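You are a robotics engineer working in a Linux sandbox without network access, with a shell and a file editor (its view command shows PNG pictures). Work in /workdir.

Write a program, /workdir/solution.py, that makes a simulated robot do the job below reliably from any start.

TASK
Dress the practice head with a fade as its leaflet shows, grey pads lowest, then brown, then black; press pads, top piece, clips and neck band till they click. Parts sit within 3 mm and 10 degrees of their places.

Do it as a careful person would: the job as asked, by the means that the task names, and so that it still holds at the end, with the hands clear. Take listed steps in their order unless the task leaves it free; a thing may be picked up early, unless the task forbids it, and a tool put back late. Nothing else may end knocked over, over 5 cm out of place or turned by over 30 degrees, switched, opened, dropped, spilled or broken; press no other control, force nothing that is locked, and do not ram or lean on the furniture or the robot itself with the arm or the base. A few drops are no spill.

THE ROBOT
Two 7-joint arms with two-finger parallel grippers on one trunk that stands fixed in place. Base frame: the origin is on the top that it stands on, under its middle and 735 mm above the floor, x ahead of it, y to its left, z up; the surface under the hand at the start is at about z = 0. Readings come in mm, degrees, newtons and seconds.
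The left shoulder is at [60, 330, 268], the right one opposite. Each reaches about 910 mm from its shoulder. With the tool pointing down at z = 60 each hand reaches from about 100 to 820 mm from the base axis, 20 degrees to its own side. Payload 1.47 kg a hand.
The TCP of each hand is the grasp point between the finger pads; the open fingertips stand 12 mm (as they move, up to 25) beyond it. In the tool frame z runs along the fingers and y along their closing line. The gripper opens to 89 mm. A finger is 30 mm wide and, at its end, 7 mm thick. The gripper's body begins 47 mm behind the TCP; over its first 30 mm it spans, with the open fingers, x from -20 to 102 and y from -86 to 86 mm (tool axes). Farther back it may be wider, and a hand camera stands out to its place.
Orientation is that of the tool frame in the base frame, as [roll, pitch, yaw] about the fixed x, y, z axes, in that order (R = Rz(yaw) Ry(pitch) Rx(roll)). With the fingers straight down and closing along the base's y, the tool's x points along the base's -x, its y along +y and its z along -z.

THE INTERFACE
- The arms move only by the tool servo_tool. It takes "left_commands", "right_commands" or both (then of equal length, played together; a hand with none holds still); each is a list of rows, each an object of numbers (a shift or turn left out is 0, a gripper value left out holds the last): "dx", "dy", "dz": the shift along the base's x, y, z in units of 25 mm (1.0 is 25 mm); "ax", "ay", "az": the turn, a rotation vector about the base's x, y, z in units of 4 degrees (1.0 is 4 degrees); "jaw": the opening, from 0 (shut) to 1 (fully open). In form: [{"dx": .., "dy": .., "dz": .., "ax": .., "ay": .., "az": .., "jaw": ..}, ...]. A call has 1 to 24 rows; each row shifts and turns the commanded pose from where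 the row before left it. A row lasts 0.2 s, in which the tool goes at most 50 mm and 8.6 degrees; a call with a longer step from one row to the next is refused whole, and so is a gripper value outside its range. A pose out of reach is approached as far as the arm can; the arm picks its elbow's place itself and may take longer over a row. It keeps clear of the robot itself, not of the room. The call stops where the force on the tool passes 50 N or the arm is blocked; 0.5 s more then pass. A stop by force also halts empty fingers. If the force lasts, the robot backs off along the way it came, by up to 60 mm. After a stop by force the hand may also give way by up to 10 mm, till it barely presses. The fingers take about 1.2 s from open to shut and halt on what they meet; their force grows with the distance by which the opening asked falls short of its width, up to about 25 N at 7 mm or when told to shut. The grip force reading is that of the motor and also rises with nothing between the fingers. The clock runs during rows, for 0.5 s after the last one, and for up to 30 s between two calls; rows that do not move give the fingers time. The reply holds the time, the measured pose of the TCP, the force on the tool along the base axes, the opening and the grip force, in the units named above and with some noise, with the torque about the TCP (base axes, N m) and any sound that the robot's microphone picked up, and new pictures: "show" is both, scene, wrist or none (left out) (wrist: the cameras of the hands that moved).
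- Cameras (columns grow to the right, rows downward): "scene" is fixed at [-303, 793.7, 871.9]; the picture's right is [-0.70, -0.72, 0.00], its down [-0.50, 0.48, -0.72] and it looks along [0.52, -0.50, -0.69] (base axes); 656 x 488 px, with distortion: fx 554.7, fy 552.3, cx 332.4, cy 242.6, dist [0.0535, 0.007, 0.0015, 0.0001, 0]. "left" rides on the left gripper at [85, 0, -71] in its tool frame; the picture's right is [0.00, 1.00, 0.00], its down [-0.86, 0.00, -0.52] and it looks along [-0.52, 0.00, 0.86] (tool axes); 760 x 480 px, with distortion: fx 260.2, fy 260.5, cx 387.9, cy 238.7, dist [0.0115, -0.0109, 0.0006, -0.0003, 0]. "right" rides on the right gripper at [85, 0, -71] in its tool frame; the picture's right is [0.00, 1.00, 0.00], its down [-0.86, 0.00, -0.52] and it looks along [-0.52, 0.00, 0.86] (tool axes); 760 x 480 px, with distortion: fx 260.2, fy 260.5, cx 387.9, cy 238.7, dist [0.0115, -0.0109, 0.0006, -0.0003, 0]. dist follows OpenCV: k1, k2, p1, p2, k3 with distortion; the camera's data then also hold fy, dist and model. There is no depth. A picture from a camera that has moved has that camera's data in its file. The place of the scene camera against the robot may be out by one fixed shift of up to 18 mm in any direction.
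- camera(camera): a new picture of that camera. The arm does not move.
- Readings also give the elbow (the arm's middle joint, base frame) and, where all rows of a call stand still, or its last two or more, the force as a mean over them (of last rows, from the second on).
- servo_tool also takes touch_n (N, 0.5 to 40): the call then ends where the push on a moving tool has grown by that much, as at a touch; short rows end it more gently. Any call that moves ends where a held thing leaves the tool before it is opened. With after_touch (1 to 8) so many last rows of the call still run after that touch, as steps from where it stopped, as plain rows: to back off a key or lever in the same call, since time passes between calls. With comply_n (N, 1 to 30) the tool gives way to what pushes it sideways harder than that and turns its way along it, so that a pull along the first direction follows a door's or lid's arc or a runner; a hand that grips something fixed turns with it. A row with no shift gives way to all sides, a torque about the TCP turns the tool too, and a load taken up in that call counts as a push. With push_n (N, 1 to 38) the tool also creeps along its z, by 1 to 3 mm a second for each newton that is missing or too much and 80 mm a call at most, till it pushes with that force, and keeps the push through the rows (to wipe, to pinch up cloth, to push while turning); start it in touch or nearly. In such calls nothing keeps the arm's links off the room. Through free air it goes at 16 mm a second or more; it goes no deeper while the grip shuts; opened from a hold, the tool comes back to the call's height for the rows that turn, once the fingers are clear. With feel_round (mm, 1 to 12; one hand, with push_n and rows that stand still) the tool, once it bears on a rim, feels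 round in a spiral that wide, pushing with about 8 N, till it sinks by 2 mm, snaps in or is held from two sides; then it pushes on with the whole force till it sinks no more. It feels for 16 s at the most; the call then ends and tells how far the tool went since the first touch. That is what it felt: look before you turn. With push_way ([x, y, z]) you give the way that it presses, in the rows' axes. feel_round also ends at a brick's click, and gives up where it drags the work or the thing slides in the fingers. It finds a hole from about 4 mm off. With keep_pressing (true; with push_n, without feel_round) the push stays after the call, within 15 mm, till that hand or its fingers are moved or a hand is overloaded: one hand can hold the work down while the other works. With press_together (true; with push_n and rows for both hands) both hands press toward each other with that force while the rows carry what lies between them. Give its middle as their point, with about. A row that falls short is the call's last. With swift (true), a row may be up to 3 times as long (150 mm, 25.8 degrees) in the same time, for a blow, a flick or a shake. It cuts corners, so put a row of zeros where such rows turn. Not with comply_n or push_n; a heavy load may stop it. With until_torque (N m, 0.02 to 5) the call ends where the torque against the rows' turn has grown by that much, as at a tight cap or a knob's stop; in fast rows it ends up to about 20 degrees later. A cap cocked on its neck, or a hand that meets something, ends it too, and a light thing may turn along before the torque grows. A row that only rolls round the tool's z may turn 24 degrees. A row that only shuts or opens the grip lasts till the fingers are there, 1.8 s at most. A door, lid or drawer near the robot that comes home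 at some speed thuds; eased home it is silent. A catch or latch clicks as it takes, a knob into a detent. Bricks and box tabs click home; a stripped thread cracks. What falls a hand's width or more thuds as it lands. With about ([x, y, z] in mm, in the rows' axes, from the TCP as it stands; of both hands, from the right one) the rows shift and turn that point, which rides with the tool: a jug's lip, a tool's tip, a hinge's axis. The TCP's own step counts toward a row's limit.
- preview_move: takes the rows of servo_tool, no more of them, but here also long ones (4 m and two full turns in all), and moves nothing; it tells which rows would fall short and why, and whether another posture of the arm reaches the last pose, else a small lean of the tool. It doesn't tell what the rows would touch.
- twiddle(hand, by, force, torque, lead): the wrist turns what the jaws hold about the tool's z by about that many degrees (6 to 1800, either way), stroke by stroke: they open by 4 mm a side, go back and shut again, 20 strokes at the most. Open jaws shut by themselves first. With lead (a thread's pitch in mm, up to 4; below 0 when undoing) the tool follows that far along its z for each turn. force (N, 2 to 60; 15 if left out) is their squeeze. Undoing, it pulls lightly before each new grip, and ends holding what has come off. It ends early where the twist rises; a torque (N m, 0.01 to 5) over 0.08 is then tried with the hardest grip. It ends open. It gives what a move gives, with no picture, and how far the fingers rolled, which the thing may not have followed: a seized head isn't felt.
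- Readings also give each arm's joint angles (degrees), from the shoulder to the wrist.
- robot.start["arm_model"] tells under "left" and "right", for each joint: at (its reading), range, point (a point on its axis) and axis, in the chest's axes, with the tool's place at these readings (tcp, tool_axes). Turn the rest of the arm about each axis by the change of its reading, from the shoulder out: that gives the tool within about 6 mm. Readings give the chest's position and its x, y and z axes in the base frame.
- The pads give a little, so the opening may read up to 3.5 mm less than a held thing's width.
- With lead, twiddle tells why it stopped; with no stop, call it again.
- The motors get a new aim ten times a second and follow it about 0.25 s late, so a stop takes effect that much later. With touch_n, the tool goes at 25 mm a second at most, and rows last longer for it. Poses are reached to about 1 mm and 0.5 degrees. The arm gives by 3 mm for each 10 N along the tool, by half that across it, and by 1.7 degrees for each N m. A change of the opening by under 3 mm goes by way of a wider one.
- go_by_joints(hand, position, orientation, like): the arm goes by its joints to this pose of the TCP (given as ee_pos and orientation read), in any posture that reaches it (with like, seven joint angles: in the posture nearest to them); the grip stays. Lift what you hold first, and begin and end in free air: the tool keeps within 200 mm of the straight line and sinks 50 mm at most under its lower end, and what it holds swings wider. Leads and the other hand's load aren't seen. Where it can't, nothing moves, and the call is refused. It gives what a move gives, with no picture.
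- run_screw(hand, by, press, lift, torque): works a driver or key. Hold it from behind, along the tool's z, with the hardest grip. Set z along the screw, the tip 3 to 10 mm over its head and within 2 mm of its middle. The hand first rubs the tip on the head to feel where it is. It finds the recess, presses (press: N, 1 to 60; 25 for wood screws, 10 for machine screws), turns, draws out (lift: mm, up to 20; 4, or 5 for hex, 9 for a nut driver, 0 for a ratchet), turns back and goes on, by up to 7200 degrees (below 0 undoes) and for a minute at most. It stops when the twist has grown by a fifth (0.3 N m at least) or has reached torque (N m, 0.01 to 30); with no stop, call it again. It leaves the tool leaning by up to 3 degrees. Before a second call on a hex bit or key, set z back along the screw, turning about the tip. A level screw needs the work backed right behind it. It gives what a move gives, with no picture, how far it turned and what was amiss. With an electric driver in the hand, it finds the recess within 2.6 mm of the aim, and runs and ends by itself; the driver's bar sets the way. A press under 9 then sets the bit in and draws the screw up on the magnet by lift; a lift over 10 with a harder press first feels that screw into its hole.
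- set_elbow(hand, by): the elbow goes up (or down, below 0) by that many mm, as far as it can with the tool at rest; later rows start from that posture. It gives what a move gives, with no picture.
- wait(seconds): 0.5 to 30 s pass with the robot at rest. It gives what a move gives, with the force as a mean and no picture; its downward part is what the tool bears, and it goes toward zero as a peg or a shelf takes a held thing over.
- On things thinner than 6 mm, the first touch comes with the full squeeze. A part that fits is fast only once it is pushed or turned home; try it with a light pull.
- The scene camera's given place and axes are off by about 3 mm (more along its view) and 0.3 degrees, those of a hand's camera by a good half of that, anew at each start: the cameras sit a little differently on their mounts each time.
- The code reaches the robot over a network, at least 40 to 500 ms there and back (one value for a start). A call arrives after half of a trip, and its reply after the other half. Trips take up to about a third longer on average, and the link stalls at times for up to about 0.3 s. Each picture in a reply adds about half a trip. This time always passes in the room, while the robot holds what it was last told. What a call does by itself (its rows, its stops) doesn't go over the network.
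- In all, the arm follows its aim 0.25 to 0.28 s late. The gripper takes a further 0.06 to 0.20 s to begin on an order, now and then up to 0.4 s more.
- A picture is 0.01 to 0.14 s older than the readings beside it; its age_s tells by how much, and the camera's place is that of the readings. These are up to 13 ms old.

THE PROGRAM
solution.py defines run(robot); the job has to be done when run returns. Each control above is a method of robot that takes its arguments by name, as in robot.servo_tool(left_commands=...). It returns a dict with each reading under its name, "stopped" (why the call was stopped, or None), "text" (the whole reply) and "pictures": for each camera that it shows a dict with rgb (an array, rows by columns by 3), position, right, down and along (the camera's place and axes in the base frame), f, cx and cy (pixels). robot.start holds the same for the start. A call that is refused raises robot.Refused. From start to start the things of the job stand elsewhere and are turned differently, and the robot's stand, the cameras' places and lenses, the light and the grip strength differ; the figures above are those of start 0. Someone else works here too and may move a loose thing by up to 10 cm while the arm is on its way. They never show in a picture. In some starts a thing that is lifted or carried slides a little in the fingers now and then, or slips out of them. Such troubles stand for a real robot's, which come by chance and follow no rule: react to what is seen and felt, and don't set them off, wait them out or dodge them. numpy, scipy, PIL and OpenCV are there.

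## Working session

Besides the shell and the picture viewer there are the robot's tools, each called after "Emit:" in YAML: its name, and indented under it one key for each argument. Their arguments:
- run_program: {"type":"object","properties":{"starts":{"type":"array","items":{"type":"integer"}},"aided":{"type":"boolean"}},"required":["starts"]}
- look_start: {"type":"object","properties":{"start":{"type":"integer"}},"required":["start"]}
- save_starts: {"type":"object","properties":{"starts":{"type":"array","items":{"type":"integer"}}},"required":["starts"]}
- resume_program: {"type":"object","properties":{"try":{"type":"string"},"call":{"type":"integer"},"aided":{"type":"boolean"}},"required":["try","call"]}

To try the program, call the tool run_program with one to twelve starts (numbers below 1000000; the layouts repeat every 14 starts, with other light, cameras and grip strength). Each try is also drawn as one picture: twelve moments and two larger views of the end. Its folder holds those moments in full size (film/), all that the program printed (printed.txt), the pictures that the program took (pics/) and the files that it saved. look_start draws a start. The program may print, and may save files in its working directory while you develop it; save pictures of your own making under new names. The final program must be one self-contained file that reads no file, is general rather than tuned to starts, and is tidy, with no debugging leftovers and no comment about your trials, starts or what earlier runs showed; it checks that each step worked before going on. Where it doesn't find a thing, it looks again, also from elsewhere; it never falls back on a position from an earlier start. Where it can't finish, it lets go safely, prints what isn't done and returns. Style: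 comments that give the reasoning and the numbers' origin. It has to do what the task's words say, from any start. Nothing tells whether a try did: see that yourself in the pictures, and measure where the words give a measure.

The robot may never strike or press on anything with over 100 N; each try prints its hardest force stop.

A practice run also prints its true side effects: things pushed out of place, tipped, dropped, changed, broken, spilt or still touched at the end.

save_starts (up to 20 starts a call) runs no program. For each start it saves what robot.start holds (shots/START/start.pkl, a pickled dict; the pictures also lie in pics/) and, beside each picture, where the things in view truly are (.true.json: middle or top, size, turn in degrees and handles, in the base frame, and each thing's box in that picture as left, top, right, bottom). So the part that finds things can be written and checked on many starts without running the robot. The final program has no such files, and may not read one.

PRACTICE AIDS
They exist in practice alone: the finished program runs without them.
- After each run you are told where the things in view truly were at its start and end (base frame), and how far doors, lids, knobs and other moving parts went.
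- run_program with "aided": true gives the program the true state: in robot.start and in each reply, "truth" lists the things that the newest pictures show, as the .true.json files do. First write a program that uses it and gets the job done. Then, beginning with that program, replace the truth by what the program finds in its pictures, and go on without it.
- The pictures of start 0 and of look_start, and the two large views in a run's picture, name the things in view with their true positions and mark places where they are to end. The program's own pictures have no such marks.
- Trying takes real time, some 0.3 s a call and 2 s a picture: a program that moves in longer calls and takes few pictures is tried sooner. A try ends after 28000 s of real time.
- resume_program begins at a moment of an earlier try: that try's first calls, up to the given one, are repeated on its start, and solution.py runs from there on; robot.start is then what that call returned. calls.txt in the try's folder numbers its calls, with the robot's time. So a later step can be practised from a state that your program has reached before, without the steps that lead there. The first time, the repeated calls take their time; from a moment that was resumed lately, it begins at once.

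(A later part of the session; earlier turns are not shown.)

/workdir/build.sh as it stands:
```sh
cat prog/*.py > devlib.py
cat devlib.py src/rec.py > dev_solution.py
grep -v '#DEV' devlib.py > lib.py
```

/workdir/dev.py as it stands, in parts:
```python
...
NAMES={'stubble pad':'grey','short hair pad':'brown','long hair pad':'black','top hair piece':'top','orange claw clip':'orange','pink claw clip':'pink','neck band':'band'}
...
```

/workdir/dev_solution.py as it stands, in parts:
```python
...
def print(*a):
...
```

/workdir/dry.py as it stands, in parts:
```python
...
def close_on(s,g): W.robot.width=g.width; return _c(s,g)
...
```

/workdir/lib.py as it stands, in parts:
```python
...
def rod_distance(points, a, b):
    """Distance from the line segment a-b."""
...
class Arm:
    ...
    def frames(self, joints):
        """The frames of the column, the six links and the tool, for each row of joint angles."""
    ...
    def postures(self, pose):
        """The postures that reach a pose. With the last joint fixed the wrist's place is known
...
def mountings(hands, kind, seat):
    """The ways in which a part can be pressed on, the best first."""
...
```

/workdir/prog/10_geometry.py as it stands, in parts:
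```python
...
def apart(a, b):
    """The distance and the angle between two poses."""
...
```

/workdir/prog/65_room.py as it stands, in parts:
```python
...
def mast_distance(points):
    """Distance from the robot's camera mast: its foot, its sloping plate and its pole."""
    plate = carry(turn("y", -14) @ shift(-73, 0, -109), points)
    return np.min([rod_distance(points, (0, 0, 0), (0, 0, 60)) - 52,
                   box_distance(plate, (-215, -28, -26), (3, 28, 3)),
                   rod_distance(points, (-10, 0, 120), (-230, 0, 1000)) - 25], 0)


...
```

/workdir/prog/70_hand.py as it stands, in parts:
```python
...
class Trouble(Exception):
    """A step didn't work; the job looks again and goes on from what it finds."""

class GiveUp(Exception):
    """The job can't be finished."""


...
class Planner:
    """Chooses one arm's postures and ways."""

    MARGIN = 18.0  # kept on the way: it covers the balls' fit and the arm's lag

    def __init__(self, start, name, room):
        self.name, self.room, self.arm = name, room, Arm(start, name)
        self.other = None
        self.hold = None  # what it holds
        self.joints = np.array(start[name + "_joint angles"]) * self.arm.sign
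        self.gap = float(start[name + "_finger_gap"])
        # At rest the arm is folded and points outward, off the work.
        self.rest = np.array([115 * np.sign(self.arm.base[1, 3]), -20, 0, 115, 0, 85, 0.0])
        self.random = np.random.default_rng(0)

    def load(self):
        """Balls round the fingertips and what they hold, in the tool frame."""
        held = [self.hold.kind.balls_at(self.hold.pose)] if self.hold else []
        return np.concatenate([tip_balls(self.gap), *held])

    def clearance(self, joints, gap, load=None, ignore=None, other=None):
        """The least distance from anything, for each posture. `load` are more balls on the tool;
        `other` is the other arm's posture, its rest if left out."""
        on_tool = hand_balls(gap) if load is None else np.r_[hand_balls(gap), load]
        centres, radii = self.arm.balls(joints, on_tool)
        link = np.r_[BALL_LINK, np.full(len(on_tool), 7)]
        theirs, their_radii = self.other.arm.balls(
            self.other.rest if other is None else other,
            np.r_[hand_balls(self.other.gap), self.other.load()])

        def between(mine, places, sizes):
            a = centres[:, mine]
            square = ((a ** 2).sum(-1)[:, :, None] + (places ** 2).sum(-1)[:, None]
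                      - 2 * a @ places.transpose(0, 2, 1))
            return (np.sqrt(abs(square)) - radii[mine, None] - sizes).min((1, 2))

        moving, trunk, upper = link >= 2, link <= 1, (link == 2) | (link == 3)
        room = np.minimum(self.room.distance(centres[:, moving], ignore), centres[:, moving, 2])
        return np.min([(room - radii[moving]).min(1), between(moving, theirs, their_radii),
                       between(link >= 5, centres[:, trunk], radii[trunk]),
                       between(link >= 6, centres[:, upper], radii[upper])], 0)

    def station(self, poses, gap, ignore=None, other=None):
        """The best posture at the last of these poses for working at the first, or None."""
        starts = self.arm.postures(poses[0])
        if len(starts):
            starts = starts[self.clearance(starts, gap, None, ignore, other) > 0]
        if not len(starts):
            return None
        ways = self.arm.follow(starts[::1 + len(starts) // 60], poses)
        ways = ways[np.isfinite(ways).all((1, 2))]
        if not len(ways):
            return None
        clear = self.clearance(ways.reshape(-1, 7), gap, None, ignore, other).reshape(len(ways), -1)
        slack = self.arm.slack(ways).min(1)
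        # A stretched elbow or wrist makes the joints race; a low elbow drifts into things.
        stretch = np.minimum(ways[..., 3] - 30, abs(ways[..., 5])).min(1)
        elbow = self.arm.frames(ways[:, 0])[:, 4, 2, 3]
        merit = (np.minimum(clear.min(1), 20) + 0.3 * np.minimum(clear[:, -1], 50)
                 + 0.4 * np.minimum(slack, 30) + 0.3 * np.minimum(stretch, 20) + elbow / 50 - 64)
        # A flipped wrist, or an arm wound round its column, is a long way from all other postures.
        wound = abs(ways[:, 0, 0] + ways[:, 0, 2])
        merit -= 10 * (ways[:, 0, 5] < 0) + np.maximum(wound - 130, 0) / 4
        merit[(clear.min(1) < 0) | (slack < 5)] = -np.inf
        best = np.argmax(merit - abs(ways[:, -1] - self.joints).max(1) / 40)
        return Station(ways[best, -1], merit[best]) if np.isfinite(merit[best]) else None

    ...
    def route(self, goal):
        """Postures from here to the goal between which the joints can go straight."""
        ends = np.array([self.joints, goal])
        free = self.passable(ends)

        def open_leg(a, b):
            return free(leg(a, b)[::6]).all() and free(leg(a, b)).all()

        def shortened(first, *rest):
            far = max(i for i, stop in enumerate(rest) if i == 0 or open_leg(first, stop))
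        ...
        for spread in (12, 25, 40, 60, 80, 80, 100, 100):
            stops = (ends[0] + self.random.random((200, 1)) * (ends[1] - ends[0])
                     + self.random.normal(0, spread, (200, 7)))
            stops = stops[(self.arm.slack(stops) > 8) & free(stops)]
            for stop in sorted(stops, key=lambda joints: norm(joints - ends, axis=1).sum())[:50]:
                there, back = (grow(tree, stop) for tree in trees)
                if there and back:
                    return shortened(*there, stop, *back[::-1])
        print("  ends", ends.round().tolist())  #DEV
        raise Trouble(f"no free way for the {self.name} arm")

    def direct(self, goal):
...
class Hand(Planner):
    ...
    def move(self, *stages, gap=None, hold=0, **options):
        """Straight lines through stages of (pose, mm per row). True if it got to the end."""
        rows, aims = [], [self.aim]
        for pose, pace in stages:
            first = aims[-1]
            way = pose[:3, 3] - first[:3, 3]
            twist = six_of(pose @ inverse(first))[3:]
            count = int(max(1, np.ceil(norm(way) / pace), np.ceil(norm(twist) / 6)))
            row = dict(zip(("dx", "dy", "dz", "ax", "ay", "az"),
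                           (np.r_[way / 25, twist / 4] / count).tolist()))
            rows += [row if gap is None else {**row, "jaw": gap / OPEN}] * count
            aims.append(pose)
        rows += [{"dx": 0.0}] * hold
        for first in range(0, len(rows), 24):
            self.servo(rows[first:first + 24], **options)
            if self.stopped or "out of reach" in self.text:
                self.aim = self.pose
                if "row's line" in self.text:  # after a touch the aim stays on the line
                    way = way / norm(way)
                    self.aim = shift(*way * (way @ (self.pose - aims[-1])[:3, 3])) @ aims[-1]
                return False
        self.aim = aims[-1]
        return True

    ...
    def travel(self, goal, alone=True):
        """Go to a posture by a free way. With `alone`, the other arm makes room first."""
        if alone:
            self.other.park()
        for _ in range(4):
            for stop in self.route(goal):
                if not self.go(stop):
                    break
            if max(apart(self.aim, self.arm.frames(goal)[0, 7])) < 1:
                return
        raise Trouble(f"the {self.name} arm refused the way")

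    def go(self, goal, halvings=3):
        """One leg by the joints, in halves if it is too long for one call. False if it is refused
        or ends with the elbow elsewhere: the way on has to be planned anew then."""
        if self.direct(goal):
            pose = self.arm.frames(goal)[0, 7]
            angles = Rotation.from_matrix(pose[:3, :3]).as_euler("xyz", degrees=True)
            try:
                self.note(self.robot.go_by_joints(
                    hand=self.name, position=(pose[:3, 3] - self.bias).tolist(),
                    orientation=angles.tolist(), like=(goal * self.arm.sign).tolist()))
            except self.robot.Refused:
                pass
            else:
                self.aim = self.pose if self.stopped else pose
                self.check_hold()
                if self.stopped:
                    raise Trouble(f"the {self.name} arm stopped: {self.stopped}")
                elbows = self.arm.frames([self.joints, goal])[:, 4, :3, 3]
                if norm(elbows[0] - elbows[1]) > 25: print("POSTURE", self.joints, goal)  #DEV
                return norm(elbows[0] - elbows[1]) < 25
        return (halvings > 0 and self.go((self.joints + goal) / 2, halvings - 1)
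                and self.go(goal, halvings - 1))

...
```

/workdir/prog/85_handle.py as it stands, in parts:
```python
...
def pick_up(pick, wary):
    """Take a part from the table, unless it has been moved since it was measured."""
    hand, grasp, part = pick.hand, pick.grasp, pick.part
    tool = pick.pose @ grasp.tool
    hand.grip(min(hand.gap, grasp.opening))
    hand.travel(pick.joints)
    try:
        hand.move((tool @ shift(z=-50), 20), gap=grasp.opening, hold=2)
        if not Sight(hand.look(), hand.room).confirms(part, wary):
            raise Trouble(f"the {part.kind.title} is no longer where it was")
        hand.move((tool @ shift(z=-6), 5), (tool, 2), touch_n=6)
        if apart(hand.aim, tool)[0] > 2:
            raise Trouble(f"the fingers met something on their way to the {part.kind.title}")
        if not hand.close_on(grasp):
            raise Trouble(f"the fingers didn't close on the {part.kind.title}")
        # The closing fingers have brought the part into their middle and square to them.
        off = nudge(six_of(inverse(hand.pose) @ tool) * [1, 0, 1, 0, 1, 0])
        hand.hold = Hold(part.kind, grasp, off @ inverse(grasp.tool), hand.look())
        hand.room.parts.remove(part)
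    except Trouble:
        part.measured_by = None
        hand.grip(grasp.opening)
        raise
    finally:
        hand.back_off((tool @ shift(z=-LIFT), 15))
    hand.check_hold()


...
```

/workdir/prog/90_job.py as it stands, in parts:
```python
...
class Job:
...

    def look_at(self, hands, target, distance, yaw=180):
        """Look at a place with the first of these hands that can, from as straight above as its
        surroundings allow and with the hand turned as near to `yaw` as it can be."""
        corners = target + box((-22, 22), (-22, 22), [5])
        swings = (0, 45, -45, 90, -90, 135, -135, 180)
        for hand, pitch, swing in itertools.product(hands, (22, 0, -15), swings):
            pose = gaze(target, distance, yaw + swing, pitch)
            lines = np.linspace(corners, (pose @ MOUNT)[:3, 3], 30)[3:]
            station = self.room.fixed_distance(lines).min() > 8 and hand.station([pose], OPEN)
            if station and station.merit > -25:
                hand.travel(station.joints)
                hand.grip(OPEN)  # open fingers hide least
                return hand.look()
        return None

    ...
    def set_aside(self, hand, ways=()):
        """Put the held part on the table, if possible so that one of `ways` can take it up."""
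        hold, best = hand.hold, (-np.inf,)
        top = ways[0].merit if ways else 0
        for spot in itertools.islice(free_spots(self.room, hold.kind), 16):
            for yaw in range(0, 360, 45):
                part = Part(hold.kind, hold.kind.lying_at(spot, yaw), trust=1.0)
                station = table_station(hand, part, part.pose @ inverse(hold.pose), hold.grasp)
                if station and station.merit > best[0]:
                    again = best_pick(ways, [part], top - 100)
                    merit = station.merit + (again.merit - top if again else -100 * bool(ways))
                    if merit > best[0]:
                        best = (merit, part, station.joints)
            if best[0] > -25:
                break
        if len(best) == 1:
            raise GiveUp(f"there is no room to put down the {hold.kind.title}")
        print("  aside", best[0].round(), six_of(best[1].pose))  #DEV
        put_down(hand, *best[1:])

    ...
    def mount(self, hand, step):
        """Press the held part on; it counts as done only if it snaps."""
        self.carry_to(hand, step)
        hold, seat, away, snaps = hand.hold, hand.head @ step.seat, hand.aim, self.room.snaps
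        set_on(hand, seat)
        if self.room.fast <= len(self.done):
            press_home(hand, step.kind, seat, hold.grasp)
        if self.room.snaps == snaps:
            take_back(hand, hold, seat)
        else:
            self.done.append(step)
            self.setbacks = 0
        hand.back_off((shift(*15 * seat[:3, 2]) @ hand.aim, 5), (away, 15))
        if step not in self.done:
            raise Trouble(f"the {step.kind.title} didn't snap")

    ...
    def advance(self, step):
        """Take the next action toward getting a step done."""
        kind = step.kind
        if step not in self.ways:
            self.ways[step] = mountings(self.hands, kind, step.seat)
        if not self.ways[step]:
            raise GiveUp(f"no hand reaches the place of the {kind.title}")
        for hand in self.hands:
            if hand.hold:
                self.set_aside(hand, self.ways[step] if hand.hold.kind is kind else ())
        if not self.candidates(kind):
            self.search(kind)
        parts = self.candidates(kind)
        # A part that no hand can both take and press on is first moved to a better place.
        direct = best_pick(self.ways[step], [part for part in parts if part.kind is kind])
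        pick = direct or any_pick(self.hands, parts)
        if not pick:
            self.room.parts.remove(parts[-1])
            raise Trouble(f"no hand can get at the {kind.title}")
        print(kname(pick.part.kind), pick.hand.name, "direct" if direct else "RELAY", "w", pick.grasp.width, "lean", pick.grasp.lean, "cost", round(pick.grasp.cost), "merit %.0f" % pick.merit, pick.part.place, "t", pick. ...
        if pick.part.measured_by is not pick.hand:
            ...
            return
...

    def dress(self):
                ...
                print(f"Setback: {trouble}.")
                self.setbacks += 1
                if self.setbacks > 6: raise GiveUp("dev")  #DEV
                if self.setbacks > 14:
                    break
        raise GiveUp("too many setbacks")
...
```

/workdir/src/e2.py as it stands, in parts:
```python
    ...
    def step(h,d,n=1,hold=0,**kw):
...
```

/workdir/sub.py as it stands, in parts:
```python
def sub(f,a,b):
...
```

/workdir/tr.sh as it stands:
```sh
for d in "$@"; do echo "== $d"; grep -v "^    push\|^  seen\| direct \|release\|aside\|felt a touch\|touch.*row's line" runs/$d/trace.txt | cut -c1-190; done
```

```bash
cd /workdir && cat sub.py && python - <<'EOF'
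from sub import sub
f='prog/70_hand.py'
sub(f,'''    MARGIN = 18.0  # kept on the way: it covers the balls' fit and the arm's lag
''','''    MARGIN = 18.0  # kept on the way: it covers the balls' fit and the arm's lag
    OWN_MARGIN = 14.0  # about what the robot insists on between its own parts
''')
sub(f,'''        self.random = np.random.default_rng(0)
''','''        self.random = np.random.default_rng(0)
        self.own_margin = self.OWN_MARGIN
        self.barred = []  # tool poses that have failed, so that something else is tried next
''')
sub(f,'''        return np.min([(room - radii[moving]).min(1), between(moving, theirs, their_radii),
                       between(link >= 5, centres[:, trunk], radii[trunk]),
                       between(link >= 6, centres[:, upper], radii[upper])], 0)
''','''        own = np.min([between(moving, theirs, their_radii),
                      between(link >= 5, centres[:, trunk], radii[trunk]),
                      between(link >= 6, centres[:, upper], radii[upper])], 0)
        return np.minimum((room - radii[moving]).min(1), own - self.own_margin)
''')
sub(f,'''        starts = self.arm.postures(poses[0])
        if len(starts):
''','''        if any(np.less(apart(pose, bar), (15, 5)).all() for bar in self.barred for pose in poses):
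            return None
        starts = self.arm.postures(poses[0])
        if len(starts):
''')
sub(f,'''            if self.stopped or "out of reach" in self.text:
                self.aim = self.pose
''','''            if "out of reach" in self.text:
                self.barred.append(aims[-1])
            if self.stopped or "out of reach" in self.text:
                self.aim = self.pose
''')
sub(f,'''        for _ in range(4):
            for stop in self.route(goal):
                if not self.go(stop):
                    break
            if max(apart(self.aim, self.arm.frames(goal)[0, 7])) < 1:
                return
        raise Trouble(f"the {self.name} arm refused the way")
''','''        pose = self.arm.frames(goal)[0, 7]
        for _ in range(4):
            stops = self.route(goal)
            if not stops:
                break
            all(self.go(stop) for stop in stops)
            if max(apart(self.aim, pose)) < 1:
                return
        self.barred.append(pose)
        raise Trouble(f"the {self.name} arm found no way")
''')
sub(f,'''        print("  ends", ends.round().tolist())  #DEV
        raise Trouble(f"no free way for the {self.name} arm")
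''','''        print("  NO ROUTE", ends.round().tolist())  #DEV
        return []
''')
sub(f,'''        """Postures from here to the goal between which the joints can go straight."""''','''        """Postures from here to the goal between which the joints can go straight, if any."""''')
EOF
cat prog/10_geometry.py; cat fake.py
```

```text
def sub(f,a,b):
    s=open(f).read(); assert a in s,(f,a); open(f,'w').write(s.replace(a,b,1))
"""Dress the practice head: nine hair pads, the top piece, two claw clips and the neck band.

The hand cameras find the head by its studs and the parts by their outlines. Each part is then
picked up, looked at in the fingers, carried along a path checked against the head, the leaflet
and the robot itself, and pressed on till the microphone hears it snap.

Lengths are in mm, angles in degrees, forces in N; a pose is a 4 x 4 matrix in the base frame.
"""
import collections
import functools
import itertools
import re

import cv2
import numpy as np
from scipy.ndimage import gaussian_filter1d
from scipy.spatial.transform import Rotation

norm = np.linalg.norm
HANDS = ("left", "right")


# ------------------------------------------------------------------------------------ geometry

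def shift(x=0.0, y=0.0, z=0.0):
    pose = np.eye(4)
    pose[:3, 3] = x, y, z
    return pose


def turn(axis, degrees):
    """The turn about "x", "y" or "z"; an array of angles gives an array of poses."""
    angle = np.radians(degrees)
    i, j = {"x": (1, 2), "y": (2, 0), "z": (0, 1)}[axis]
    pose = np.zeros(np.shape(angle) + (4, 4)) + np.eye(4)
    pose[..., i, i] = pose[..., j, j] = np.cos(angle)
    pose[..., j, i] = np.sin(angle)
    pose[..., i, j] = -np.sin(angle)
    return pose


def nudge(six):
    """The pose of a shift and a rotation vector."""
    pose = shift(*six[:3])
    pose[:3, :3] = cv2.Rodrigues(np.radians(np.asarray(six[3:6], float)))[0]
    return pose


def six_of(pose):
    return np.r_[pose[:3, 3], Rotation.from_matrix(pose[:3, :3]).as_rotvec(degrees=True)]


def inverse(pose):
    return np.linalg.inv(pose)


def carry(pose, points):
    return np.asarray(points, float) @ pose[:3, :3].T + pose[:3, 3]


def apart(a, b):
    """The distance and the angle between two poses."""
    six = six_of(inverse(a) @ b)
    return norm(six[:3]), norm(six[3:])


def heading(pose):
    return np.degrees(np.arctan2(pose[1, 0], pose[0, 0]))


def box(xs, ys, zs):
    return np.array(list(itertools.product(xs, ys, zs)), float)


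def box_distance(points, low, high):
    """Signed distance from an axis-parallel box."""
    out = np.maximum(np.subtract(low, points), np.subtract(points, high))
    return norm(np.maximum(out, 0), axis=-1) + np.minimum(out.max(-1), 0)


def rod_distance(points, a, b):
    """Distance from the line segment a-b."""
    a, way = np.asarray(a, float), np.subtract(b, a)
    along = np.clip((points - a) @ way / (way @ way), 0, 1)
    return norm(points - a - along[..., None] * way, axis=-1)


DOWN = turn("y", 180)  # the tool's axes with the fingers straight down
"""kinematic stand-in robot for dry runs"""
import pickle,numpy as np,json,glob
from scipy.spatial.transform import Rotation as Rot
import lib
class Fake:
    class Refused(Exception): pass
    def __init__(s,k):
        s.start=pickle.load(open(f'/workdir/shots/{k}/start.pkl','rb')); s.truth=pickle.load(open('/workdir/heads.pkl','rb'))[k][1]; s.start['truth']=s.truth
        s.arm={h:lib.Arm(s.start,h) for h in lib.HANDS}; s.q={h:np.array(s.start[h+'_joint angles'])*s.arm[h].sign for h in lib.HANDS}; s.gap={h:88 for h in lib.HANDS}; s.t=0; s.n=0
    def reply(s,text=''):
        r={'stopped':None,'text':text,'time':s.t}; s.n+=1
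        for h in lib.HANDS:
            T=s.arm[h].frames(s.q[h])[0,7]
            r.update({h+'_ee_pos':T[:3,3].tolist(),h+'_orientation':Rot.from_matrix(T[:3,:3]).as_euler('xyz',degrees=True).tolist(),h+'_joint angles':(s.q[h]*s.arm[h].sign).tolist(),h+'_ft_force':[0,0,0],h+'_finger_gap':s.gap[h]})
        return r
    def go_by_joints(s,hand,position,orientation,like):
        q=np.array(like)*s.arm[hand].sign; s.t+=1.2+abs(q-s.q[hand]).max()/55; s.q[hand]=q; return s.reply()
    def servo_tool(s,left_commands=None,right_commands=None,**kw):
        h='left' if left_commands else 'right'; rows=left_commands or right_commands; T=s.arm[h].frames(s.q[h])[0,7]
        assert len(rows)<=24
        for r in rows:
            T=T.copy(); T[:3,3]+=[25*r.get(k,0) for k in('dx','dy','dz')]; T[:3,:3]=Rot.from_rotvec([4*r.get(k,0) for k in('ax','ay','az')],degrees=True).as_matrix()@T[:3,:3]
            q=s.arm[h].follow(s.q[h],[T,T])[0,-1]; assert np.isfinite(q).all(); s.q[h]=q; s.t+=.2
            if 'jaw' in r: s.gap[h]=max(r['jaw']*89,s.width if r['jaw']==0 else 0)
        s.t+=.6; return s.reply('heard: snap' if 'touch_n' in kw else '')
    width=30
    def wait(s,seconds): return s.reply()
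    def camera(s,camera): return {'pictures':{camera:s.start['pictures'][camera]},'truth':s.truth}
```

```bash
cd /workdir && python - <<'EOF'
from sub import sub
f='prog/70_hand.py'
sub(f,'''            stops = self.route(goal)
            if not stops:
                break
            all(self.go(stop) for stop in stops)
            if max(apart(self.aim, pose)) < 1:
                return
''','''            stops = self.route(goal)
            for stop in stops:
                if not self.go(stop):
                    break
            if max(apart(self.aim, pose)) < 1:
                return
            if not stops:
                break
''')
sub(f,'''    def load(self):
''','''    def dare(self, daring):
        """Forget what has failed; if `daring`, leave it to the robot to keep clear of itself."""
        self.barred, self.own_margin = [], 0.0 if daring else self.OWN_MARGIN

    def load(self):
''')
f='prog/65_room.py'
sub(f,'''its foot, its sloping plate and its pole."""''','''its foot, sloping plate, pole and top."""''')
sub(f,'''(-230, 0, 1000)) - 25], 0)''','''(-230, 0, 1000)) - 25,
                   rod_distance(points, (-230, 0, 900), (-100, 0, 900)) - 110], 0)''')
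f='prog/85_handle.py'
sub(f,'''        if apart(hand.aim, tool)[0] > 2:
            raise Trouble(f"the fingers met something on their way to the {part.kind.title}")
        if not hand.close_on(grasp):
            raise Trouble(f"the fingers didn't close on the {part.kind.title}")
''','''        if apart(hand.aim, tool)[0] > 2 or not hand.close_on(grasp):
            hand.barred.append(tool)
            print("  short", apart(hand.aim, tool)[0], "gap", hand.gap)  #DEV
            raise Trouble(f"the fingers didn't get hold of the {part.kind.title}")
''')
f='prog/90_job.py'
sub(f,'''        if step not in self.ways:
            self.ways[step] = mountings(self.hands, kind, step.seat)
        if not self.ways[step]:
            raise GiveUp(f"no hand reaches the place of the {kind.title}")
''','''        if self.setbacks or step not in self.ways:
            self.ways[step] = mountings(self.hands, kind, step.seat)
        if not self.ways[step]:
            raise OutOfReach(f"no hand reaches the place of the {kind.title}")
''')
sub(f,'''            raise Trouble(f"no hand can get at the {kind.title}")''','''            raise OutOfReach(f"no hand can get at the {kind.title}")''')
sub(f,'''            raise GiveUp(f"there is no room to put down the {hold.kind.title}")''','''            raise OutOfReach(f"there is no room to put down the {hold.kind.title}")''')
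sub(f,'''            self.done.append(step)
            self.setbacks = 0
''','''            self.done.append(step)
            self.setbacks = 0
            self.dare(False)
''')
sub(f,'''                self.setbacks += 1
''','''                self.setbacks += 1
                if isinstance(trouble, OutOfReach):
                    self.dare(True)
''')
sub(f,'''    def look_at(self, hands''','''    def dare(self, daring):
        for hand in self.hands:
            hand.dare(daring)

    def look_at(self, hands''')
sub('prog/70_hand.py','''class GiveUp(Exception):''','''class OutOfReach(Trouble):
    """No plan was found; the next one is made with less caution."""


class GiveUp(Exception):''')
EOF
sh build.sh; export OMP_NUM_THREADS=1; (python dry.py 0 0 0 1 2 3 4 5 6 > /tmp/a.txt 2>&1 &  python dry.py 0 0 7 8 9 10 11 12 13 > /tmp/b.txt 2>&1; wait); cat /tmp/a.txt /tmp/b.txt; sh tr.sh 016_start15 | grep -B6 -A3 "didn't close"; grep -B8 -A6 "didn't close" runs/016_start15/trace.txt | cut -c1-200
```

```text
0 cpu 17 calls 299 pics 76 relays 1 The head is dressed.
1 cpu 16 calls 303 pics 82 relays 3 The head is dressed.
2 cpu 25 calls 327 pics 81 relays 2 The head is dressed.
3 cpu 17 calls 290 pics 77 relays 1 The head is dressed.
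4 cpu 36 calls 375 pics 94 relays 3 Setback: the black pad didn't show clearly where it was expected. | The head is dressed.
5 cpu 20 calls 299 pics 76 relays 1 The head is dressed.
6 cpu 22 calls 297 pics 73 relays 0 The head is dressed.
7 cpu 20 calls 313 pics 80 relays 2 The head is dressed.
8 cpu 32 calls 352 pics 85 relays 3 The head is dressed.
9 cpu 36 calls 368 pics 90 relays 4 The head is dressed.
10 cpu 21 calls 299 pics 77 relays 1 The head is dressed.
11 cpu 27 calls 321 pics 81 relays 2 The head is dressed.
12 cpu 26 calls 332 pics 84 relays 2 Setback: the grey pad didn't show clearly where it was expected. | The head is dressed.
13 cpu 21 calls 315 pics 77 relays 1 The head is dressed.
brown left RELAY w 63 lean -36 cost 22 merit -22 [320.  324.6   9.9] t 293.1 call 143
  confirm [0.64, 0.04, 0.68, 1.89] 149_pick_up
   home -0.3
   home 1.9
   home 1.6
  gap 0.1 48.5
Setback: the fingers didn't close on the black pad.
Setback: the black pad didn't show clearly where it was expected.
   home 1.8
top left RELAY w 50 lean -36 cost 22 merit -42 [471.9 554.8  23.6] t 564.5 call 278
    push -0.0 0.2N fast 7 [-0.4  0.2] [ 1.4 -0.3]
    release p=[-0.4 -0.2  1.3] F=[ 1.1 -0.1  0.3] gap=48.6
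    push 7.6 0.7N fast 8 [ 0.2 -0.3] [1.  0.6]
   home 1.6
black left direct w 48.5 lean 0 cost 0 merit -16 [293.2 137.   10.3] t 483.9 call 237
  seen [293.  137.1  10.3] -99 ov 0.89 fit 0.55 lead 0.19 moved 0 0 ERR [-0.2  1.2] 0 240_measure
black left direct w 48.5 lean 0 cost 0 merit -8 [293.  137.1  10.3] t 488.6 call 240
  gap 0.1 48.5
Setback: the fingers didn't close on the black pad.
black left direct w 48.5 lean 0 cost 0 merit -16 [293.  137.1  10.3] t 506.2 call 248
Setback: the black pad didn't show clearly where it was expected.
black left direct w 48.5 lean 0 cost 0 merit -22 [250.5 194.3  10.3] t 512.2 call 252
  seen [250.  195.   10.3] -106 ov 0.88 fit 0.56 lead 0.24 moved 1 1 ERR [-1.3  0.9] -1 255_measure
black left direct w 48.5 lean 0 cost 0 merit -14 [250.  195.   10.3] t 518.0 call 255
    push 1.2 0.7N fast 8 [-0.1  0.7] [-0.3 -1.5]
```

```bash
cd /workdir && python -c "
from dev import *
L=pickle.load(open('runs/016_start15/log.pkl','rb'))
for P in L:
    if 238<int(P['name'][:3])<256:
        print(P['name'],[(NAMES[t['name']],t['centre'],t['yaw']) for t in P['truth'] if t['name']=='long hair pad' and t['centre'][2]<100])
"; cat prog/75_table.py
```

```text
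240_measure [('black', [292.0, 137.0, 11.0], -99.0)]
244_pick_up [('black', [292.0, 137.0, 11.0], -99.0)]
252_measure [('black', [249.0, 194.0, 11.0], -105.0)]
255_measure [('black', [249.0, 194.0, 11.0], -105.0)]


# --------------------------------------------------------------------------- finding the parts

def ramp(values, low, high):
    return np.clip((values - low) / (high - low), 0, 1)


def weighted_blur(image, weight, sigma):
    """Blur that takes in only the weighted pixels, from four times as far where there are none."""
    weight = weight.astype(np.float32)[..., None]
    both = np.concatenate([image * weight, weight], -1)
    both = blur(both, sigma) + 0.02 * blur(both, 4 * sigma) + 1e-4 * both.mean((0, 1))
    return both[..., :-1] / (both[..., -1:] + 1e-12)


def table_in(view, room):
    """The mask of the pixels that see our stretch of the table past the fixtures and the arms."""
    height, width = view.rgb.shape[:2]
    pixels = np.stack(np.meshgrid(np.arange(1.5, width, 4), np.arange(1.5, height, 4)), -1)
    ways = view.rays(pixels)
    length = view.place[2] / np.maximum(-ways[:, 2], 0.05)
    free = (ways[:, 2] < -0.3) & (room.inside(view.place + ways * length[:, None]) > 6)
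    ways, length = ways[free], length[free]
    centres, radii = view.arms[:, :3] - view.place, view.arms[:, 3] + 5
    along = ways @ centres.T
    hit = ((along > 0) & ((centres ** 2).sum(1) - along ** 2 < radii ** 2)).any(1)
    gone = np.full(len(ways), 20.0)
    for _ in range(40):  # each ray advances by as much as is surely empty
        going = np.flatnonzero(~hit & (gone < length))
        gaps = room.fixed_distance(view.place + ways[going] * gone[going, None])
        hit[going] = gaps < 2
        gone[going] += np.maximum(gaps, 6)
    free[free] = ~hit
    mask = cv2.resize(free.reshape(pixels.shape[:2]).astype(np.float32), (width, height))
    return (mask > 0.9) & (view.own_hand() == 0)


COLOURS = {"orange": (1, 0, -1), "pink": (1, -1, 0), "band": (-1, 0, 1)}  # what sets them off


class Sight:
    """What one picture shows of the loose parts."""

    def __init__(self, view, room):
        self.view, self.open = view, table_in(view, room)
        self.kinds = [*KINDS.values(), *(kind for kind in OVERTURNED if kind.name in room.fallen)]
        tone = view.tones
        # Fine contrast: about 0.003 on the bare table and over 0.025 on any hair.
        busy = blur(abs(view.detail), 1.2)
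        islands = self.islands(cv2.dilate(busy, disc(4)))
        bare = self.open & (cv2.dilate(busy + islands, disc(3)) < 0.012)
        if bare.any():  # the band and the clips are smooth too, but coloured
            bare &= abs(blur(tone[..., 1], 1.5) - np.median(tone[bare, 1])) < 0.17
        table = cv2.resize(weighted_blur(tone[2::4, 2::4], bare[2::4, 2::4], 4), busy.shape[::-1])
        light, warm, rose = np.moveaxis(blur(tone, 0.7) - table, -1, 0)
        pink, band = ramp(rose, 0.15, 0.35), ramp(-warm, 0.17, 0.3)
        orange = ramp(warm + 0.3 * ramp(light, 0, 0.8), 0.5, 0.7) * (1 - pink)  # gloss pales it
        plain = (1 - cv2.dilate(np.max([pink, band, orange], 0), disc(2))) * self.open
        edged = cv2.dilate(ramp(busy, 0.01, 0.02), disc(2))
        rough = cv2.erode(edged, disc(4)) * plain
        # An overturned piece of hair shows its smooth back as an island, and its sides round it.
        backs = cv2.erode(np.maximum(edged, cv2.dilate(islands, disc(10))), disc(4))
        backs *= cv2.dilate(islands, disc(16)) * plain
        # Against the table, a grey back is 0.45 lighter, a brown one 0.26 warmer and a black one
        # 0.12 cooler.
        light, warm, _ = np.moveaxis(weighted_blur(tone - table, islands, 2.5), -1, 0)
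        self.likeness = {"grey back": backs * ramp(light, 0.2, 0.3),
                         "brown back": backs * ramp(warm, 0.1, 0.18),
                         "black back": backs * ramp(-warm, 0.03, 0.06)}
        # Likewise grey hair is 0.15 lighter, black 0.75 darker and brown 0.3 warmer.
        light, warm, _ = np.moveaxis(weighted_blur(tone - table, rough, 2.5), -1, 0)
        brown, dark = ramp(warm, 0.08, 0.18), ramp(-light, 0.15, 0.35)
        self.likeness.update(black=rough * (1 - brown) * dark, brown=rough * brown, band=band,
                             orange=orange, pink=pink, grey=rough * (1 - brown) * (1 - dark))

    def islands(self, busy):
        """The mask of the smooth patches that edges cut off from the table. The top piece, the
        largest part, covers some 10000 square mm."""
        calm = self.open & (busy < 1.7 * np.median(np.r_[busy[self.open], 0]))
        _, labels, areas, _ = self.blobs(calm)
        return ((100 < areas) & (areas < 11000)).astype(np.float32)[labels]

    def blobs(self, mask):
        """A mask's patches: their spans in pixels, labels, areas on the table and middles."""
        _, labels, stats, middles = cv2.connectedComponentsWithStats(mask.astype(np.uint8))
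        areas = [0] + [size * self.scale(at) ** 2 for size, at in zip(stats[1:, 4], middles[1:])]
        return stats[:, 2:4].max(1), labels, np.array(areas), middles

    def shows(self, part):
        """False if the part's place is in plain view and it isn't there."""
        covered = self.view.shadow(part.pieces) > 0
        seen = covered & self.open
        return (seen.sum() < 30 + 0.5 * covered.sum()
                or self.likeness[part.kind.colour][seen].mean() > 0.4)

    def confirms(self, part, wary):
        """Whether a part that was measured still lies at that place. Unless `wary`, it is enough
        that something does."""
        # Seen at a slant, a part shines and loses its colour, but stays full of edges.
        like = np.maximum(self.likeness[part.kind.colour], sum(self.likeness[row] for row in ROWS))
        pixel, yaws = self.view.project(part.place), [heading(part.pose)]
        there, nearby = (self.match(part.kind, like, pixel, play, yaws).overlap for play in (4, 30))
        pose, fit = self.fit_outline(part.kind, part.pose)
        if there < 0.5 or nearby - there > 0.04: print("  confirm", np.round([there, nearby - there, fit, apart(pose, part.pose)[0]], 2).tolist(), self.view.tag)  #DEV
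        outlined = fit > 0.55 and apart(pose, part.pose)[0] < 3
        return there > 0.3 and (not wary or outlined or there > nearby - 0.05)

    def parts(self):
        """The parts in the picture: each blob of a colour, the largest first, is given to the
        kind that explains it best."""
        found, unexplained = [], self.open.copy()
        for colour, like in self.likeness.items():
            kinds = [kind for kind in self.kinds if kind.colour == colour]
            untried = blur(like, 1.0) > 0.5
            for _ in range(8 * bool(kinds)):
                spans, labels, areas, middles = self.blobs(untried & unexplained)
                blob = areas.argmax()
                if areas[blob] < 0.2 * min(np.prod((kind.high - kind.low)[:2]) for kind in kinds):
                    break
                matches = [self.match(kind, like * unexplained, middles[blob], spans[blob] // 2)
                           for kind in kinds]
                least = max(0.5, max(match.overlap for match in matches) - 0.1)
                matches = [self.settle(match) for match in matches if match.overlap > least]
                if matches:
                    found.append(max(matches, key=lambda match: match.trust))
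                    found[-1].rivals = matches  #DEV
                    unexplained &= self.view.shadow(found[-1].pieces, 3) == 0
                else:
                    untried &= labels != blob
        return found

    def scale(self, pixel):
        """The mm that one pixel spans on the table."""
        place = self.view.at_height(pixel, 10)
        return carry(inverse(self.view.pose), place)[2] / self.view.focal[0]

    def match(self, kind, like, pixel, play, yaws=None):
        """The part within `play` pixels whose silhouette overlaps best with its likeness."""
        view, best = self.view, Part(kind, None)
        place = view.at_height(pixel, kind.lying_at((0, 0), 0)[2] @ np.r_[kind.middle, 1])
        half = int(min(0.75 * norm(kind.high - kind.low) / self.scale(pixel), 200)) + 6
        corner = np.round(pixel) - half

        def window(image):
            move = np.c_[np.eye(2), play - corner]
            return cv2.warpAffine(image.astype(np.float32), move, (2 * (half + play),) * 2)

        # A hidden pixel counts a little against a pose, so that no part is put out of sight.
        like, counted = window(like), 0.3 + 0.7 * window(self.open)
        for yaw in yaws or range(0, 180 if kind.symmetric else 360, 12):
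            stamp = np.zeros((2 * half,) * 2, np.float32)
            for piece in view.project(carry(kind.lying_at(place, yaw), kind.pieces)) - corner:
                cv2.fillConvexPoly(stamp, cv2.convexHull(np.round(piece).astype(np.int32)), 1)
            ring = cv2.dilate(stamp, disc(2 + half // 10)) - stamp
            inside, area, outside = (cv2.matchTemplate(image, mask, cv2.TM_CCORR) for image, mask
                                     in ((like, stamp), (counted, stamp), (like, ring)))
            _, overlap, _, at = cv2.minMaxLoc(inside / (area + 1.5 * outside + 1))
            if overlap > best.overlap:
                best.pose = kind.lying_at(view.at_height(pixel + at - play, place[2]), yaw)
                best.overlap = overlap
        return best

    def fit_outline(self, kind, pose):
        """Shift and turn a part on the table till its outline lies on the picture's edges. Gives
        its pose and the share of the outline that fits."""
        view, middle = self.view, shift(*carry(pose, kind.middle))
        if kind.name in COLOURS:
            colour = view.rgb @ np.float32(COLOURS[kind.name]) / np.median(view.rgb[::4, ::4])
            find = functools.partial(steepest_fall, colour, least=0.03)
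        else:
            find = functools.partial(outermost_edge, view.slope)

        def moved(trial):
            return middle @ nudge(trial) @ inverse(middle) @ pose

        def misses(trial):
            return edges.misses(moved(trial))

        values = np.zeros(6)
        for reach in (5, 3.5, 2.5, 2.5):
            points, normals = outline(view, kind.pieces, moved(values))
            pixels = view.project(carry(moved(values), points))
            shown = sample(self.open.astype(np.float32), (pixels + 2 * normals)[None])[0] > 0.99
            if shown.sum() < 8:
                return pose, 0.0
            edges = Edges(view, moved(values), points[shown], normals[shown],
                          functools.partial(find, reach=reach))
            values = adjust(misses, values, np.array([20, 20, 0, 0, 0, 30.0]), reach / 4)
        return moved(values), np.exp(-misses(values) ** 2 / 2).sum() / edges.sought

    def settle(self, part):
        """Let the outline settle a part's pose, and which of its ends is the wide one."""
        kind, middle = part.kind, part.place
        fits = sorted((self.fit_outline(kind, kind.lying_at(middle, heading(part.pose) + end))
                       for end in ((0,) if kind.symmetric else (0, 180))), key=lambda fit: -fit[1])
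        part.pose, part.fit = fits[0]
        part.lead = 1.0 if kind.symmetric else part.fit - fits[1][1]
        around = self.view.shadow(part.pieces, 5)
        hidden = 1 - (around & self.open).sum() / (around.sum() + 1)
        part.trust = (part.overlap + 0.4 * part.fit - 0.5 * hidden
                      - norm(middle - self.view.place) / 2000)
        return part
```

```bash
cd /workdir && sh build.sh && cp dev_solution.py solution.py
```

```text
(no output)
```

Emit:
run_program:
  starts: [4,8,9,10,12,13]
  aided: true

```text
start 4: the program ran to its end; ended at 943 s after 526 calls; force stops 0; side effects: none; picture: runs/018_start4/film.png
truly, at the start (base frame, mm): stubble pad middle [357.0, 202.0, 7.0], turned 10.0 degrees; stubble pad middle [544.0, -67.0, 7.0], turned -140.0 degrees; stubble pad middle [35.0, -179.0, 7.0], turned 49.0 degrees; short hair pad middle [26.0, 104.0, 10.0], turned -142.0 degrees; short hair pad middle [251.0, 85.0, 10.0], turned 61.0 degrees; short hair pad middle [214.0, -273.0, 10.0], turned -62.0 degrees; long hair pad middle [194.0, 276.0, 11.0], turned -100.0 degrees; long hair pad middle [357.0, 38.0, 11.0], turned -129.0 degrees; long hair pad middle [170.0, -378.0, 11.0], turned -97.0 degrees; top hair piece middle [487.0, 135.0, 24.0], turned -92.0 degrees; orange claw clip middle [468.0, -59.0, 15.0], turned 170.0 degrees; pink claw clip middle [251.0, -414.0, 15.0], turned -61.0 degrees; neck band middle [338.0, -256.0, 28.0], turned -51.0 degrees
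truly, at the end (base frame, mm): stubble pad middle [262.0, -55.0, 178.0], turned -106.0 degrees; stubble pad middle [262.0, -155.0, 178.0], turned -73.0 degrees; stubble pad middle [255.0, -105.0, 194.0], turned -90.0 degrees; short hair pad middle [290.0, -105.0, 221.0], turned -90.0 degrees; short hair pad middle [298.0, -48.0, 203.0], turned 73.0 degrees; short hair pad middle [298.0, -162.0, 203.0], turned -73.0 degrees; long hair pad middle [342.0, -53.0, 213.0], turned -105.0 degrees; long hair pad middle [336.0, -105.0, 230.0], turned -90.0 degrees; long hair pad middle [342.0, -157.0, 213.0], turned -74.0 degrees; top hair piece middle [400.0, -105.0, 192.0], turned -90.0 degrees; orange claw clip middle [408.0, -85.0, 227.0], turned -90.0 degrees; pink claw clip middle [408.0, -125.0, 227.0], turned 90.0 degrees; neck band middle [216.0, -105.0, 117.0], turned 90.0 degrees
Setback: the left arm found no way.
Setback: the grey pad is no longer where it was.
Setback: the grey pad didn't show clearly where it was expected.
Setback: the right arm found no way.
Setback: the fingers didn't get hold of the black pad.
Setback: the fingers didn't get hold of the black pad.
The head is dressed.

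start 8: the program ran to its end; ended at 860 s after 474 calls; force stops 0; side effects: none; picture: runs/018_start8/film.png
truly, at the start (base frame, mm): stubble pad middle [154.0, 46.0, 7.0], turned 153.0 degrees; stubble pad middle [401.0, 378.0, 7.0], turned -163.0 degrees; stubble pad middle [325.0, -454.0, 7.0], turned -23.0 degrees; short hair pad middle [116.0, 213.0, 10.0], turned -151.0 degrees; short hair pad middle [358.0, 65.0, 10.0], turned -110.0 degrees; short hair pad middle [285.0, -310.0, 10.0], turned 155.0 degrees; long hair pad middle [278.0, 217.0, 11.0], turned -80.0 degrees; long hair pad middle [360.0, 201.0, 11.0], turned -90.0 degrees; long hair pad middle [197.0, -196.0, 11.0], turned -58.0 degrees; top hair piece middle [488.0, 196.0, 24.0], turned -56.0 degrees; orange claw clip middle [435.0, -400.0, 15.0], turned -147.0 degrees; pink claw clip middle [75.0, -224.0, 15.0], turned 134.0 degrees; neck band middle [319.0, -194.0, 28.0], turned 168.0 degrees; practice head leaflet middle [584.0, -231.0, 133.0], turned -90.0 degrees
truly, at the end (base frame, mm): stubble pad middle [312.0, -105.0, 178.0], turned -74.0 degrees; stubble pad middle [305.0, -55.0, 194.0], turned -90.0 degrees; stubble pad middle [312.0, -5.0, 178.0], turned -106.0 degrees; short hair pad middle [340.0, -55.0, 221.0], turned -89.0 degrees; short hair pad middle [348.0, -112.0, 203.0], turned 107.0 degrees; short hair pad middle [348.0, 2.0, 203.0], turned -107.0 degrees; long hair pad middle [392.0, -106.0, 213.0], turned -74.0 degrees; long hair pad middle [386.0, -55.0, 230.0], turned -89.0 degrees; neck band middle [266.0, -55.0, 117.0], turned 90.0 degrees
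Setback: the brown pad is no longer where it was.
Setback: the brown pad didn't show clearly where it was expected.
The head is dressed.

start 9: the program ran to its end; ended at 915 s after 461 calls; force stops 0; side effects: none; picture: runs/018_start9/film.png
truly, at the start (base frame, mm): stubble pad middle [224.0, 391.0, 7.0], turned -32.0 degrees; stubble pad middle [368.0, 364.0, 7.0], turned -36.0 degrees; stubble pad middle [565.0, 95.0, 7.0], turned 167.0 degrees; short hair pad middle [73.0, 188.0, 10.0], turned -107.0 degrees; short hair pad middle [310.0, 110.0, 10.0], turned -57.0 degrees; short hair pad middle [220.0, -99.0, 10.0], turned 161.0 degrees; long hair pad middle [235.0, 238.0, 11.0], turned -88.0 degrees; long hair pad middle [335.0, 266.0, 11.0], turned -70.0 degrees; long hair pad middle [376.0, -148.0, 11.0], turned -44.0 degrees; top hair piece middle [483.0, 222.0, 24.0], turned -104.0 degrees; orange claw clip middle [461.0, 108.0, 15.0], turned -111.0 degrees; pink claw clip middle [537.0, 15.0, 15.0], turned 141.0 degrees; neck band middle [330.0, -436.0, 28.0], turned 136.0 degrees
truly, at the end (base frame, mm): stubble pad middle [312.0, -55.0, 178.0], turned -74.0 degrees; short hair pad middle [340.0, -5.0, 221.0], turned 89.0 degrees; short hair pad middle [348.0, -62.0, 203.0], turned -75.0 degrees; short hair pad middle [348.0, 52.0, 203.0], turned -106.0 degrees; long hair pad middle [386.0, -5.0, 230.0], turned -89.0 degrees; long hair pad middle [392.0, 47.0, 213.0], turned -105.0 degrees; long hair pad middle [392.0, -57.0, 213.0], turned -74.0 degrees; top hair piece middle [450.0, -5.0, 192.0], turned -90.0 degrees; orange claw clip middle [458.0, 15.0, 227.0], turned 90.0 degrees; pink claw clip middle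 [458.0, -25.0, 227.0], turned -90.0 degrees; neck band middle [266.0, -5.0, 117.0], turned -90.0 degrees
Setback: the brown pad is no longer where it was.
Setback: the brown pad didn't show clearly where it was expected.
The head is dressed.

start 10: the program ran to its end; ended at 850 s after 460 calls; force stops 0; side effects: none; picture: runs/018_start10/film.png
truly, at the start (base frame, mm): stubble pad middle [170.0, -133.0, 7.0], turned -69.0 degrees; stubble pad middle [423.0, 349.0, 7.0], turned 141.0 degrees; stubble pad middle [377.0, -198.0, 7.0], turned -123.0 degrees; short hair pad middle [197.0, 48.0, 10.0], turned 172.0 degrees; short hair pad middle [529.0, 20.0, 10.0], turned -34.0 degrees; short hair pad middle [147.0, -253.0, 10.0], turned -1.0 degrees; long hair pad middle [271.0, 297.0, 11.0], turned -78.0 degrees; long hair pad middle [292.0, 144.0, 11.0], turned -111.0 degrees; long hair pad middle [292.0, -195.0, 11.0], turned -109.0 degrees; top hair piece middle [485.0, 197.0, 24.0], turned -96.0 degrees; orange claw clip middle [411.0, -344.0, 15.0], turned -165.0 degrees; pink claw clip middle [349.0, -373.0, 15.0], turned 43.0 degrees; neck band middle [233.0, -484.0, 28.0], turned -134.0 degrees; practice head leaflet middle [601.0, -285.0, 133.0], turned -90.0 degrees
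truly, at the end (base frame, mm): stubble pad middle [305.0, -55.0, 194.0], turned -90.0 degrees; stubble pad middle [312.0, -5.0, 178.0], turned -106.0 degrees; stubble pad middle [312.0, -105.0, 178.0], turned -73.0 degrees; short hair pad middle [348.0, 2.0, 203.0], turned 75.0 degrees; short hair pad middle [340.0, -55.0, 221.0], turned 91.0 degrees; short hair pad middle [348.0, -112.0, 203.0], turned -74.0 degrees; long hair pad middle [386.0, -55.0, 230.0], turned -89.0 degrees; long hair pad middle [392.0, -3.0, 213.0], turned -106.0 degrees; long hair pad middle [392.0, -106.0, 213.0], turned -73.0 degrees; top hair piece middle [450.0, -55.0, 192.0], turned -90.0 degrees; orange claw clip middle [458.0, -35.0, 227.0], turned 90.0 degrees; pink claw clip middle [458.0, -75.0, 227.0], turned -90.0 degrees; neck band middle [266.0, -55.0, 117.0], turned 90.0 degrees
Setback: the fingers didn't get hold of the brown pad.
Setback: the fingers didn't get hold of the brown pad.
Setback: the fingers didn't get hold of the brown pad.
The head is dressed.

start 12: the program ran to its end; ended at 310 s after 168 calls; force stops 0; side effects: none; picture: runs/018_start12/film.png
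truly, at the start (base frame, mm): stubble pad middle [79.0, 235.0, 7.0], turned 53.0 degrees; stubble pad middle [435.0, 352.0, 7.0], turned 32.0 degrees; stubble pad middle [209.0, 111.0, 7.0], turned -19.0 degrees; short hair pad middle [352.0, 179.0, 10.0], turned -116.0 degrees; short hair pad middle [606.0, 9.0, 10.0], turned 166.0 degrees; short hair pad middle [116.0, -100.0, 10.0], turned -63.0 degrees; long hair pad middle [278.0, 297.0, 11.0], turned -99.0 degrees; long hair pad middle [309.0, 72.0, 11.0], turned -121.0 degrees; long hair pad middle [219.0, -310.0, 11.0], turned -49.0 degrees; top hair piece middle [504.0, 208.0, 24.0], turned -83.0 degrees; orange claw clip middle [393.0, -349.0, 15.0], turned -171.0 degrees; pink claw clip middle [150.0, -199.0, 15.0], turned -111.0 degrees; neck band middle [342.0, -304.0, 28.0], turned 87.0 degrees
truly, at the end (base frame, mm): stubble pad middle [79.0, 235.0, 7.0], turned 53.0 degrees; stubble pad middle [305.0, -55.0, 194.0], turned -90.0 degrees; stubble pad middle [312.0, -5.0, 178.0], turned -107.0 degrees; short hair pad middle [352.0, 179.0, 10.0], turned -116.0 degrees; short hair pad middle [606.0, 9.0, 10.0], turned 166.0 degrees; short hair pad middle [116.0, -100.0, 10.0], turned -63.0 degrees; long hair pad middle [278.0, 297.0, 11.0], turned -99.0 degrees; long hair pad middle [309.0, 72.0, 11.0], turned -121.0 degrees; long hair pad middle [219.0, -310.0, 11.0], turned -49.0 degrees; top hair piece middle [504.0, 208.0, 24.0], turned -83.0 degrees; orange claw clip middle [393.0, -349.0, 15.0], turned -171.0 degrees; pink claw clip middle [150.0, -199.0, 15.0], turned -111.0 degrees; neck band middle [342.0, -304.0, 28.0], turned 87.0 degrees
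Setback: the grey pad is no longer where it was.
Setback: the fingers didn't get hold of the grey pad.
Setback: the left arm found no way.
Setback: the fingers didn't get hold of the grey pad.
Setback: the fingers didn't get hold of the grey pad.
Setback: the grey pad didn't show clearly where it was expected.
Setback: the grey pad didn't show clearly where it was expected.
Setback: the grey pad didn't show clearly where it was expected.
Stopping: dev.
Not put on: grey pad, brown pad, brown pad, brown pad, black pad, black pad, black pad, top piece, orange clip, pink clip, neck band.

start 13: the program ran to its end; ended at 768 s after 431 calls; force stops 0; side effects: none; picture: runs/018_start13/film.png
truly, at the start (base frame, mm): stubble pad middle [161.0, 236.0, 7.0], turned 70.0 degrees; stubble pad middle [301.0, 441.0, 7.0], turned -6.0 degrees; stubble pad middle [158.0, -60.0, 7.0], turned -129.0 degrees; short hair pad middle [52.0, 204.0, 10.0], turned 144.0 degrees; short hair pad middle [274.0, 182.0, 10.0], turned 65.0 degrees; short hair pad middle [373.0, -309.0, 10.0], turned 146.0 degrees; long hair pad middle [236.0, 325.0, 11.0], turned -83.0 degrees; long hair pad middle [366.0, 188.0, 11.0], turned -101.0 degrees; long hair pad middle [253.0, -198.0, 11.0], turned -96.0 degrees; top hair piece middle [484.0, 217.0, 24.0], turned -80.0 degrees; orange claw clip middle [111.0, -198.0, 15.0], turned 39.0 degrees; pink claw clip middle [194.0, -282.0, 15.0], turned -18.0 degrees; neck band middle [334.0, -104.0, 28.0], turned -71.0 degrees
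truly, at the end (base frame, mm): stubble pad middle [312.0, -5.0, 178.0], turned -74.0 degrees; stubble pad middle [312.0, 95.0, 178.0], turned -106.0 degrees; stubble pad middle [305.0, 45.0, 194.0], turned -90.0 degrees; short hair pad middle [348.0, -12.0, 203.0], turned -74.0 degrees; short hair pad middle [340.0, 45.0, 221.0], turned 90.0 degrees; short hair pad middle [348.0, 102.0, 203.0], turned -106.0 degrees; long hair pad middle [386.0, 45.0, 230.0], turned -89.0 degrees; long hair pad middle [392.0, -6.0, 213.0], turned -73.0 degrees; long hair pad middle [392.0, 97.0, 213.0], turned -106.0 degrees; top hair piece middle [450.0, 45.0, 192.0], turned -90.0 degrees; orange claw clip middle [458.0, 65.0, 227.0], turned 90.0 degrees; pink claw clip middle [458.0, 25.0, 227.0], turned 90.0 degrees; neck band middle [266.0, 45.0, 117.0], turned 90.0 degrees
Setback: the fingers didn't get hold of the black pad.
Setback: the black pad didn't show clearly where it was expected.
The head is dressed.
```

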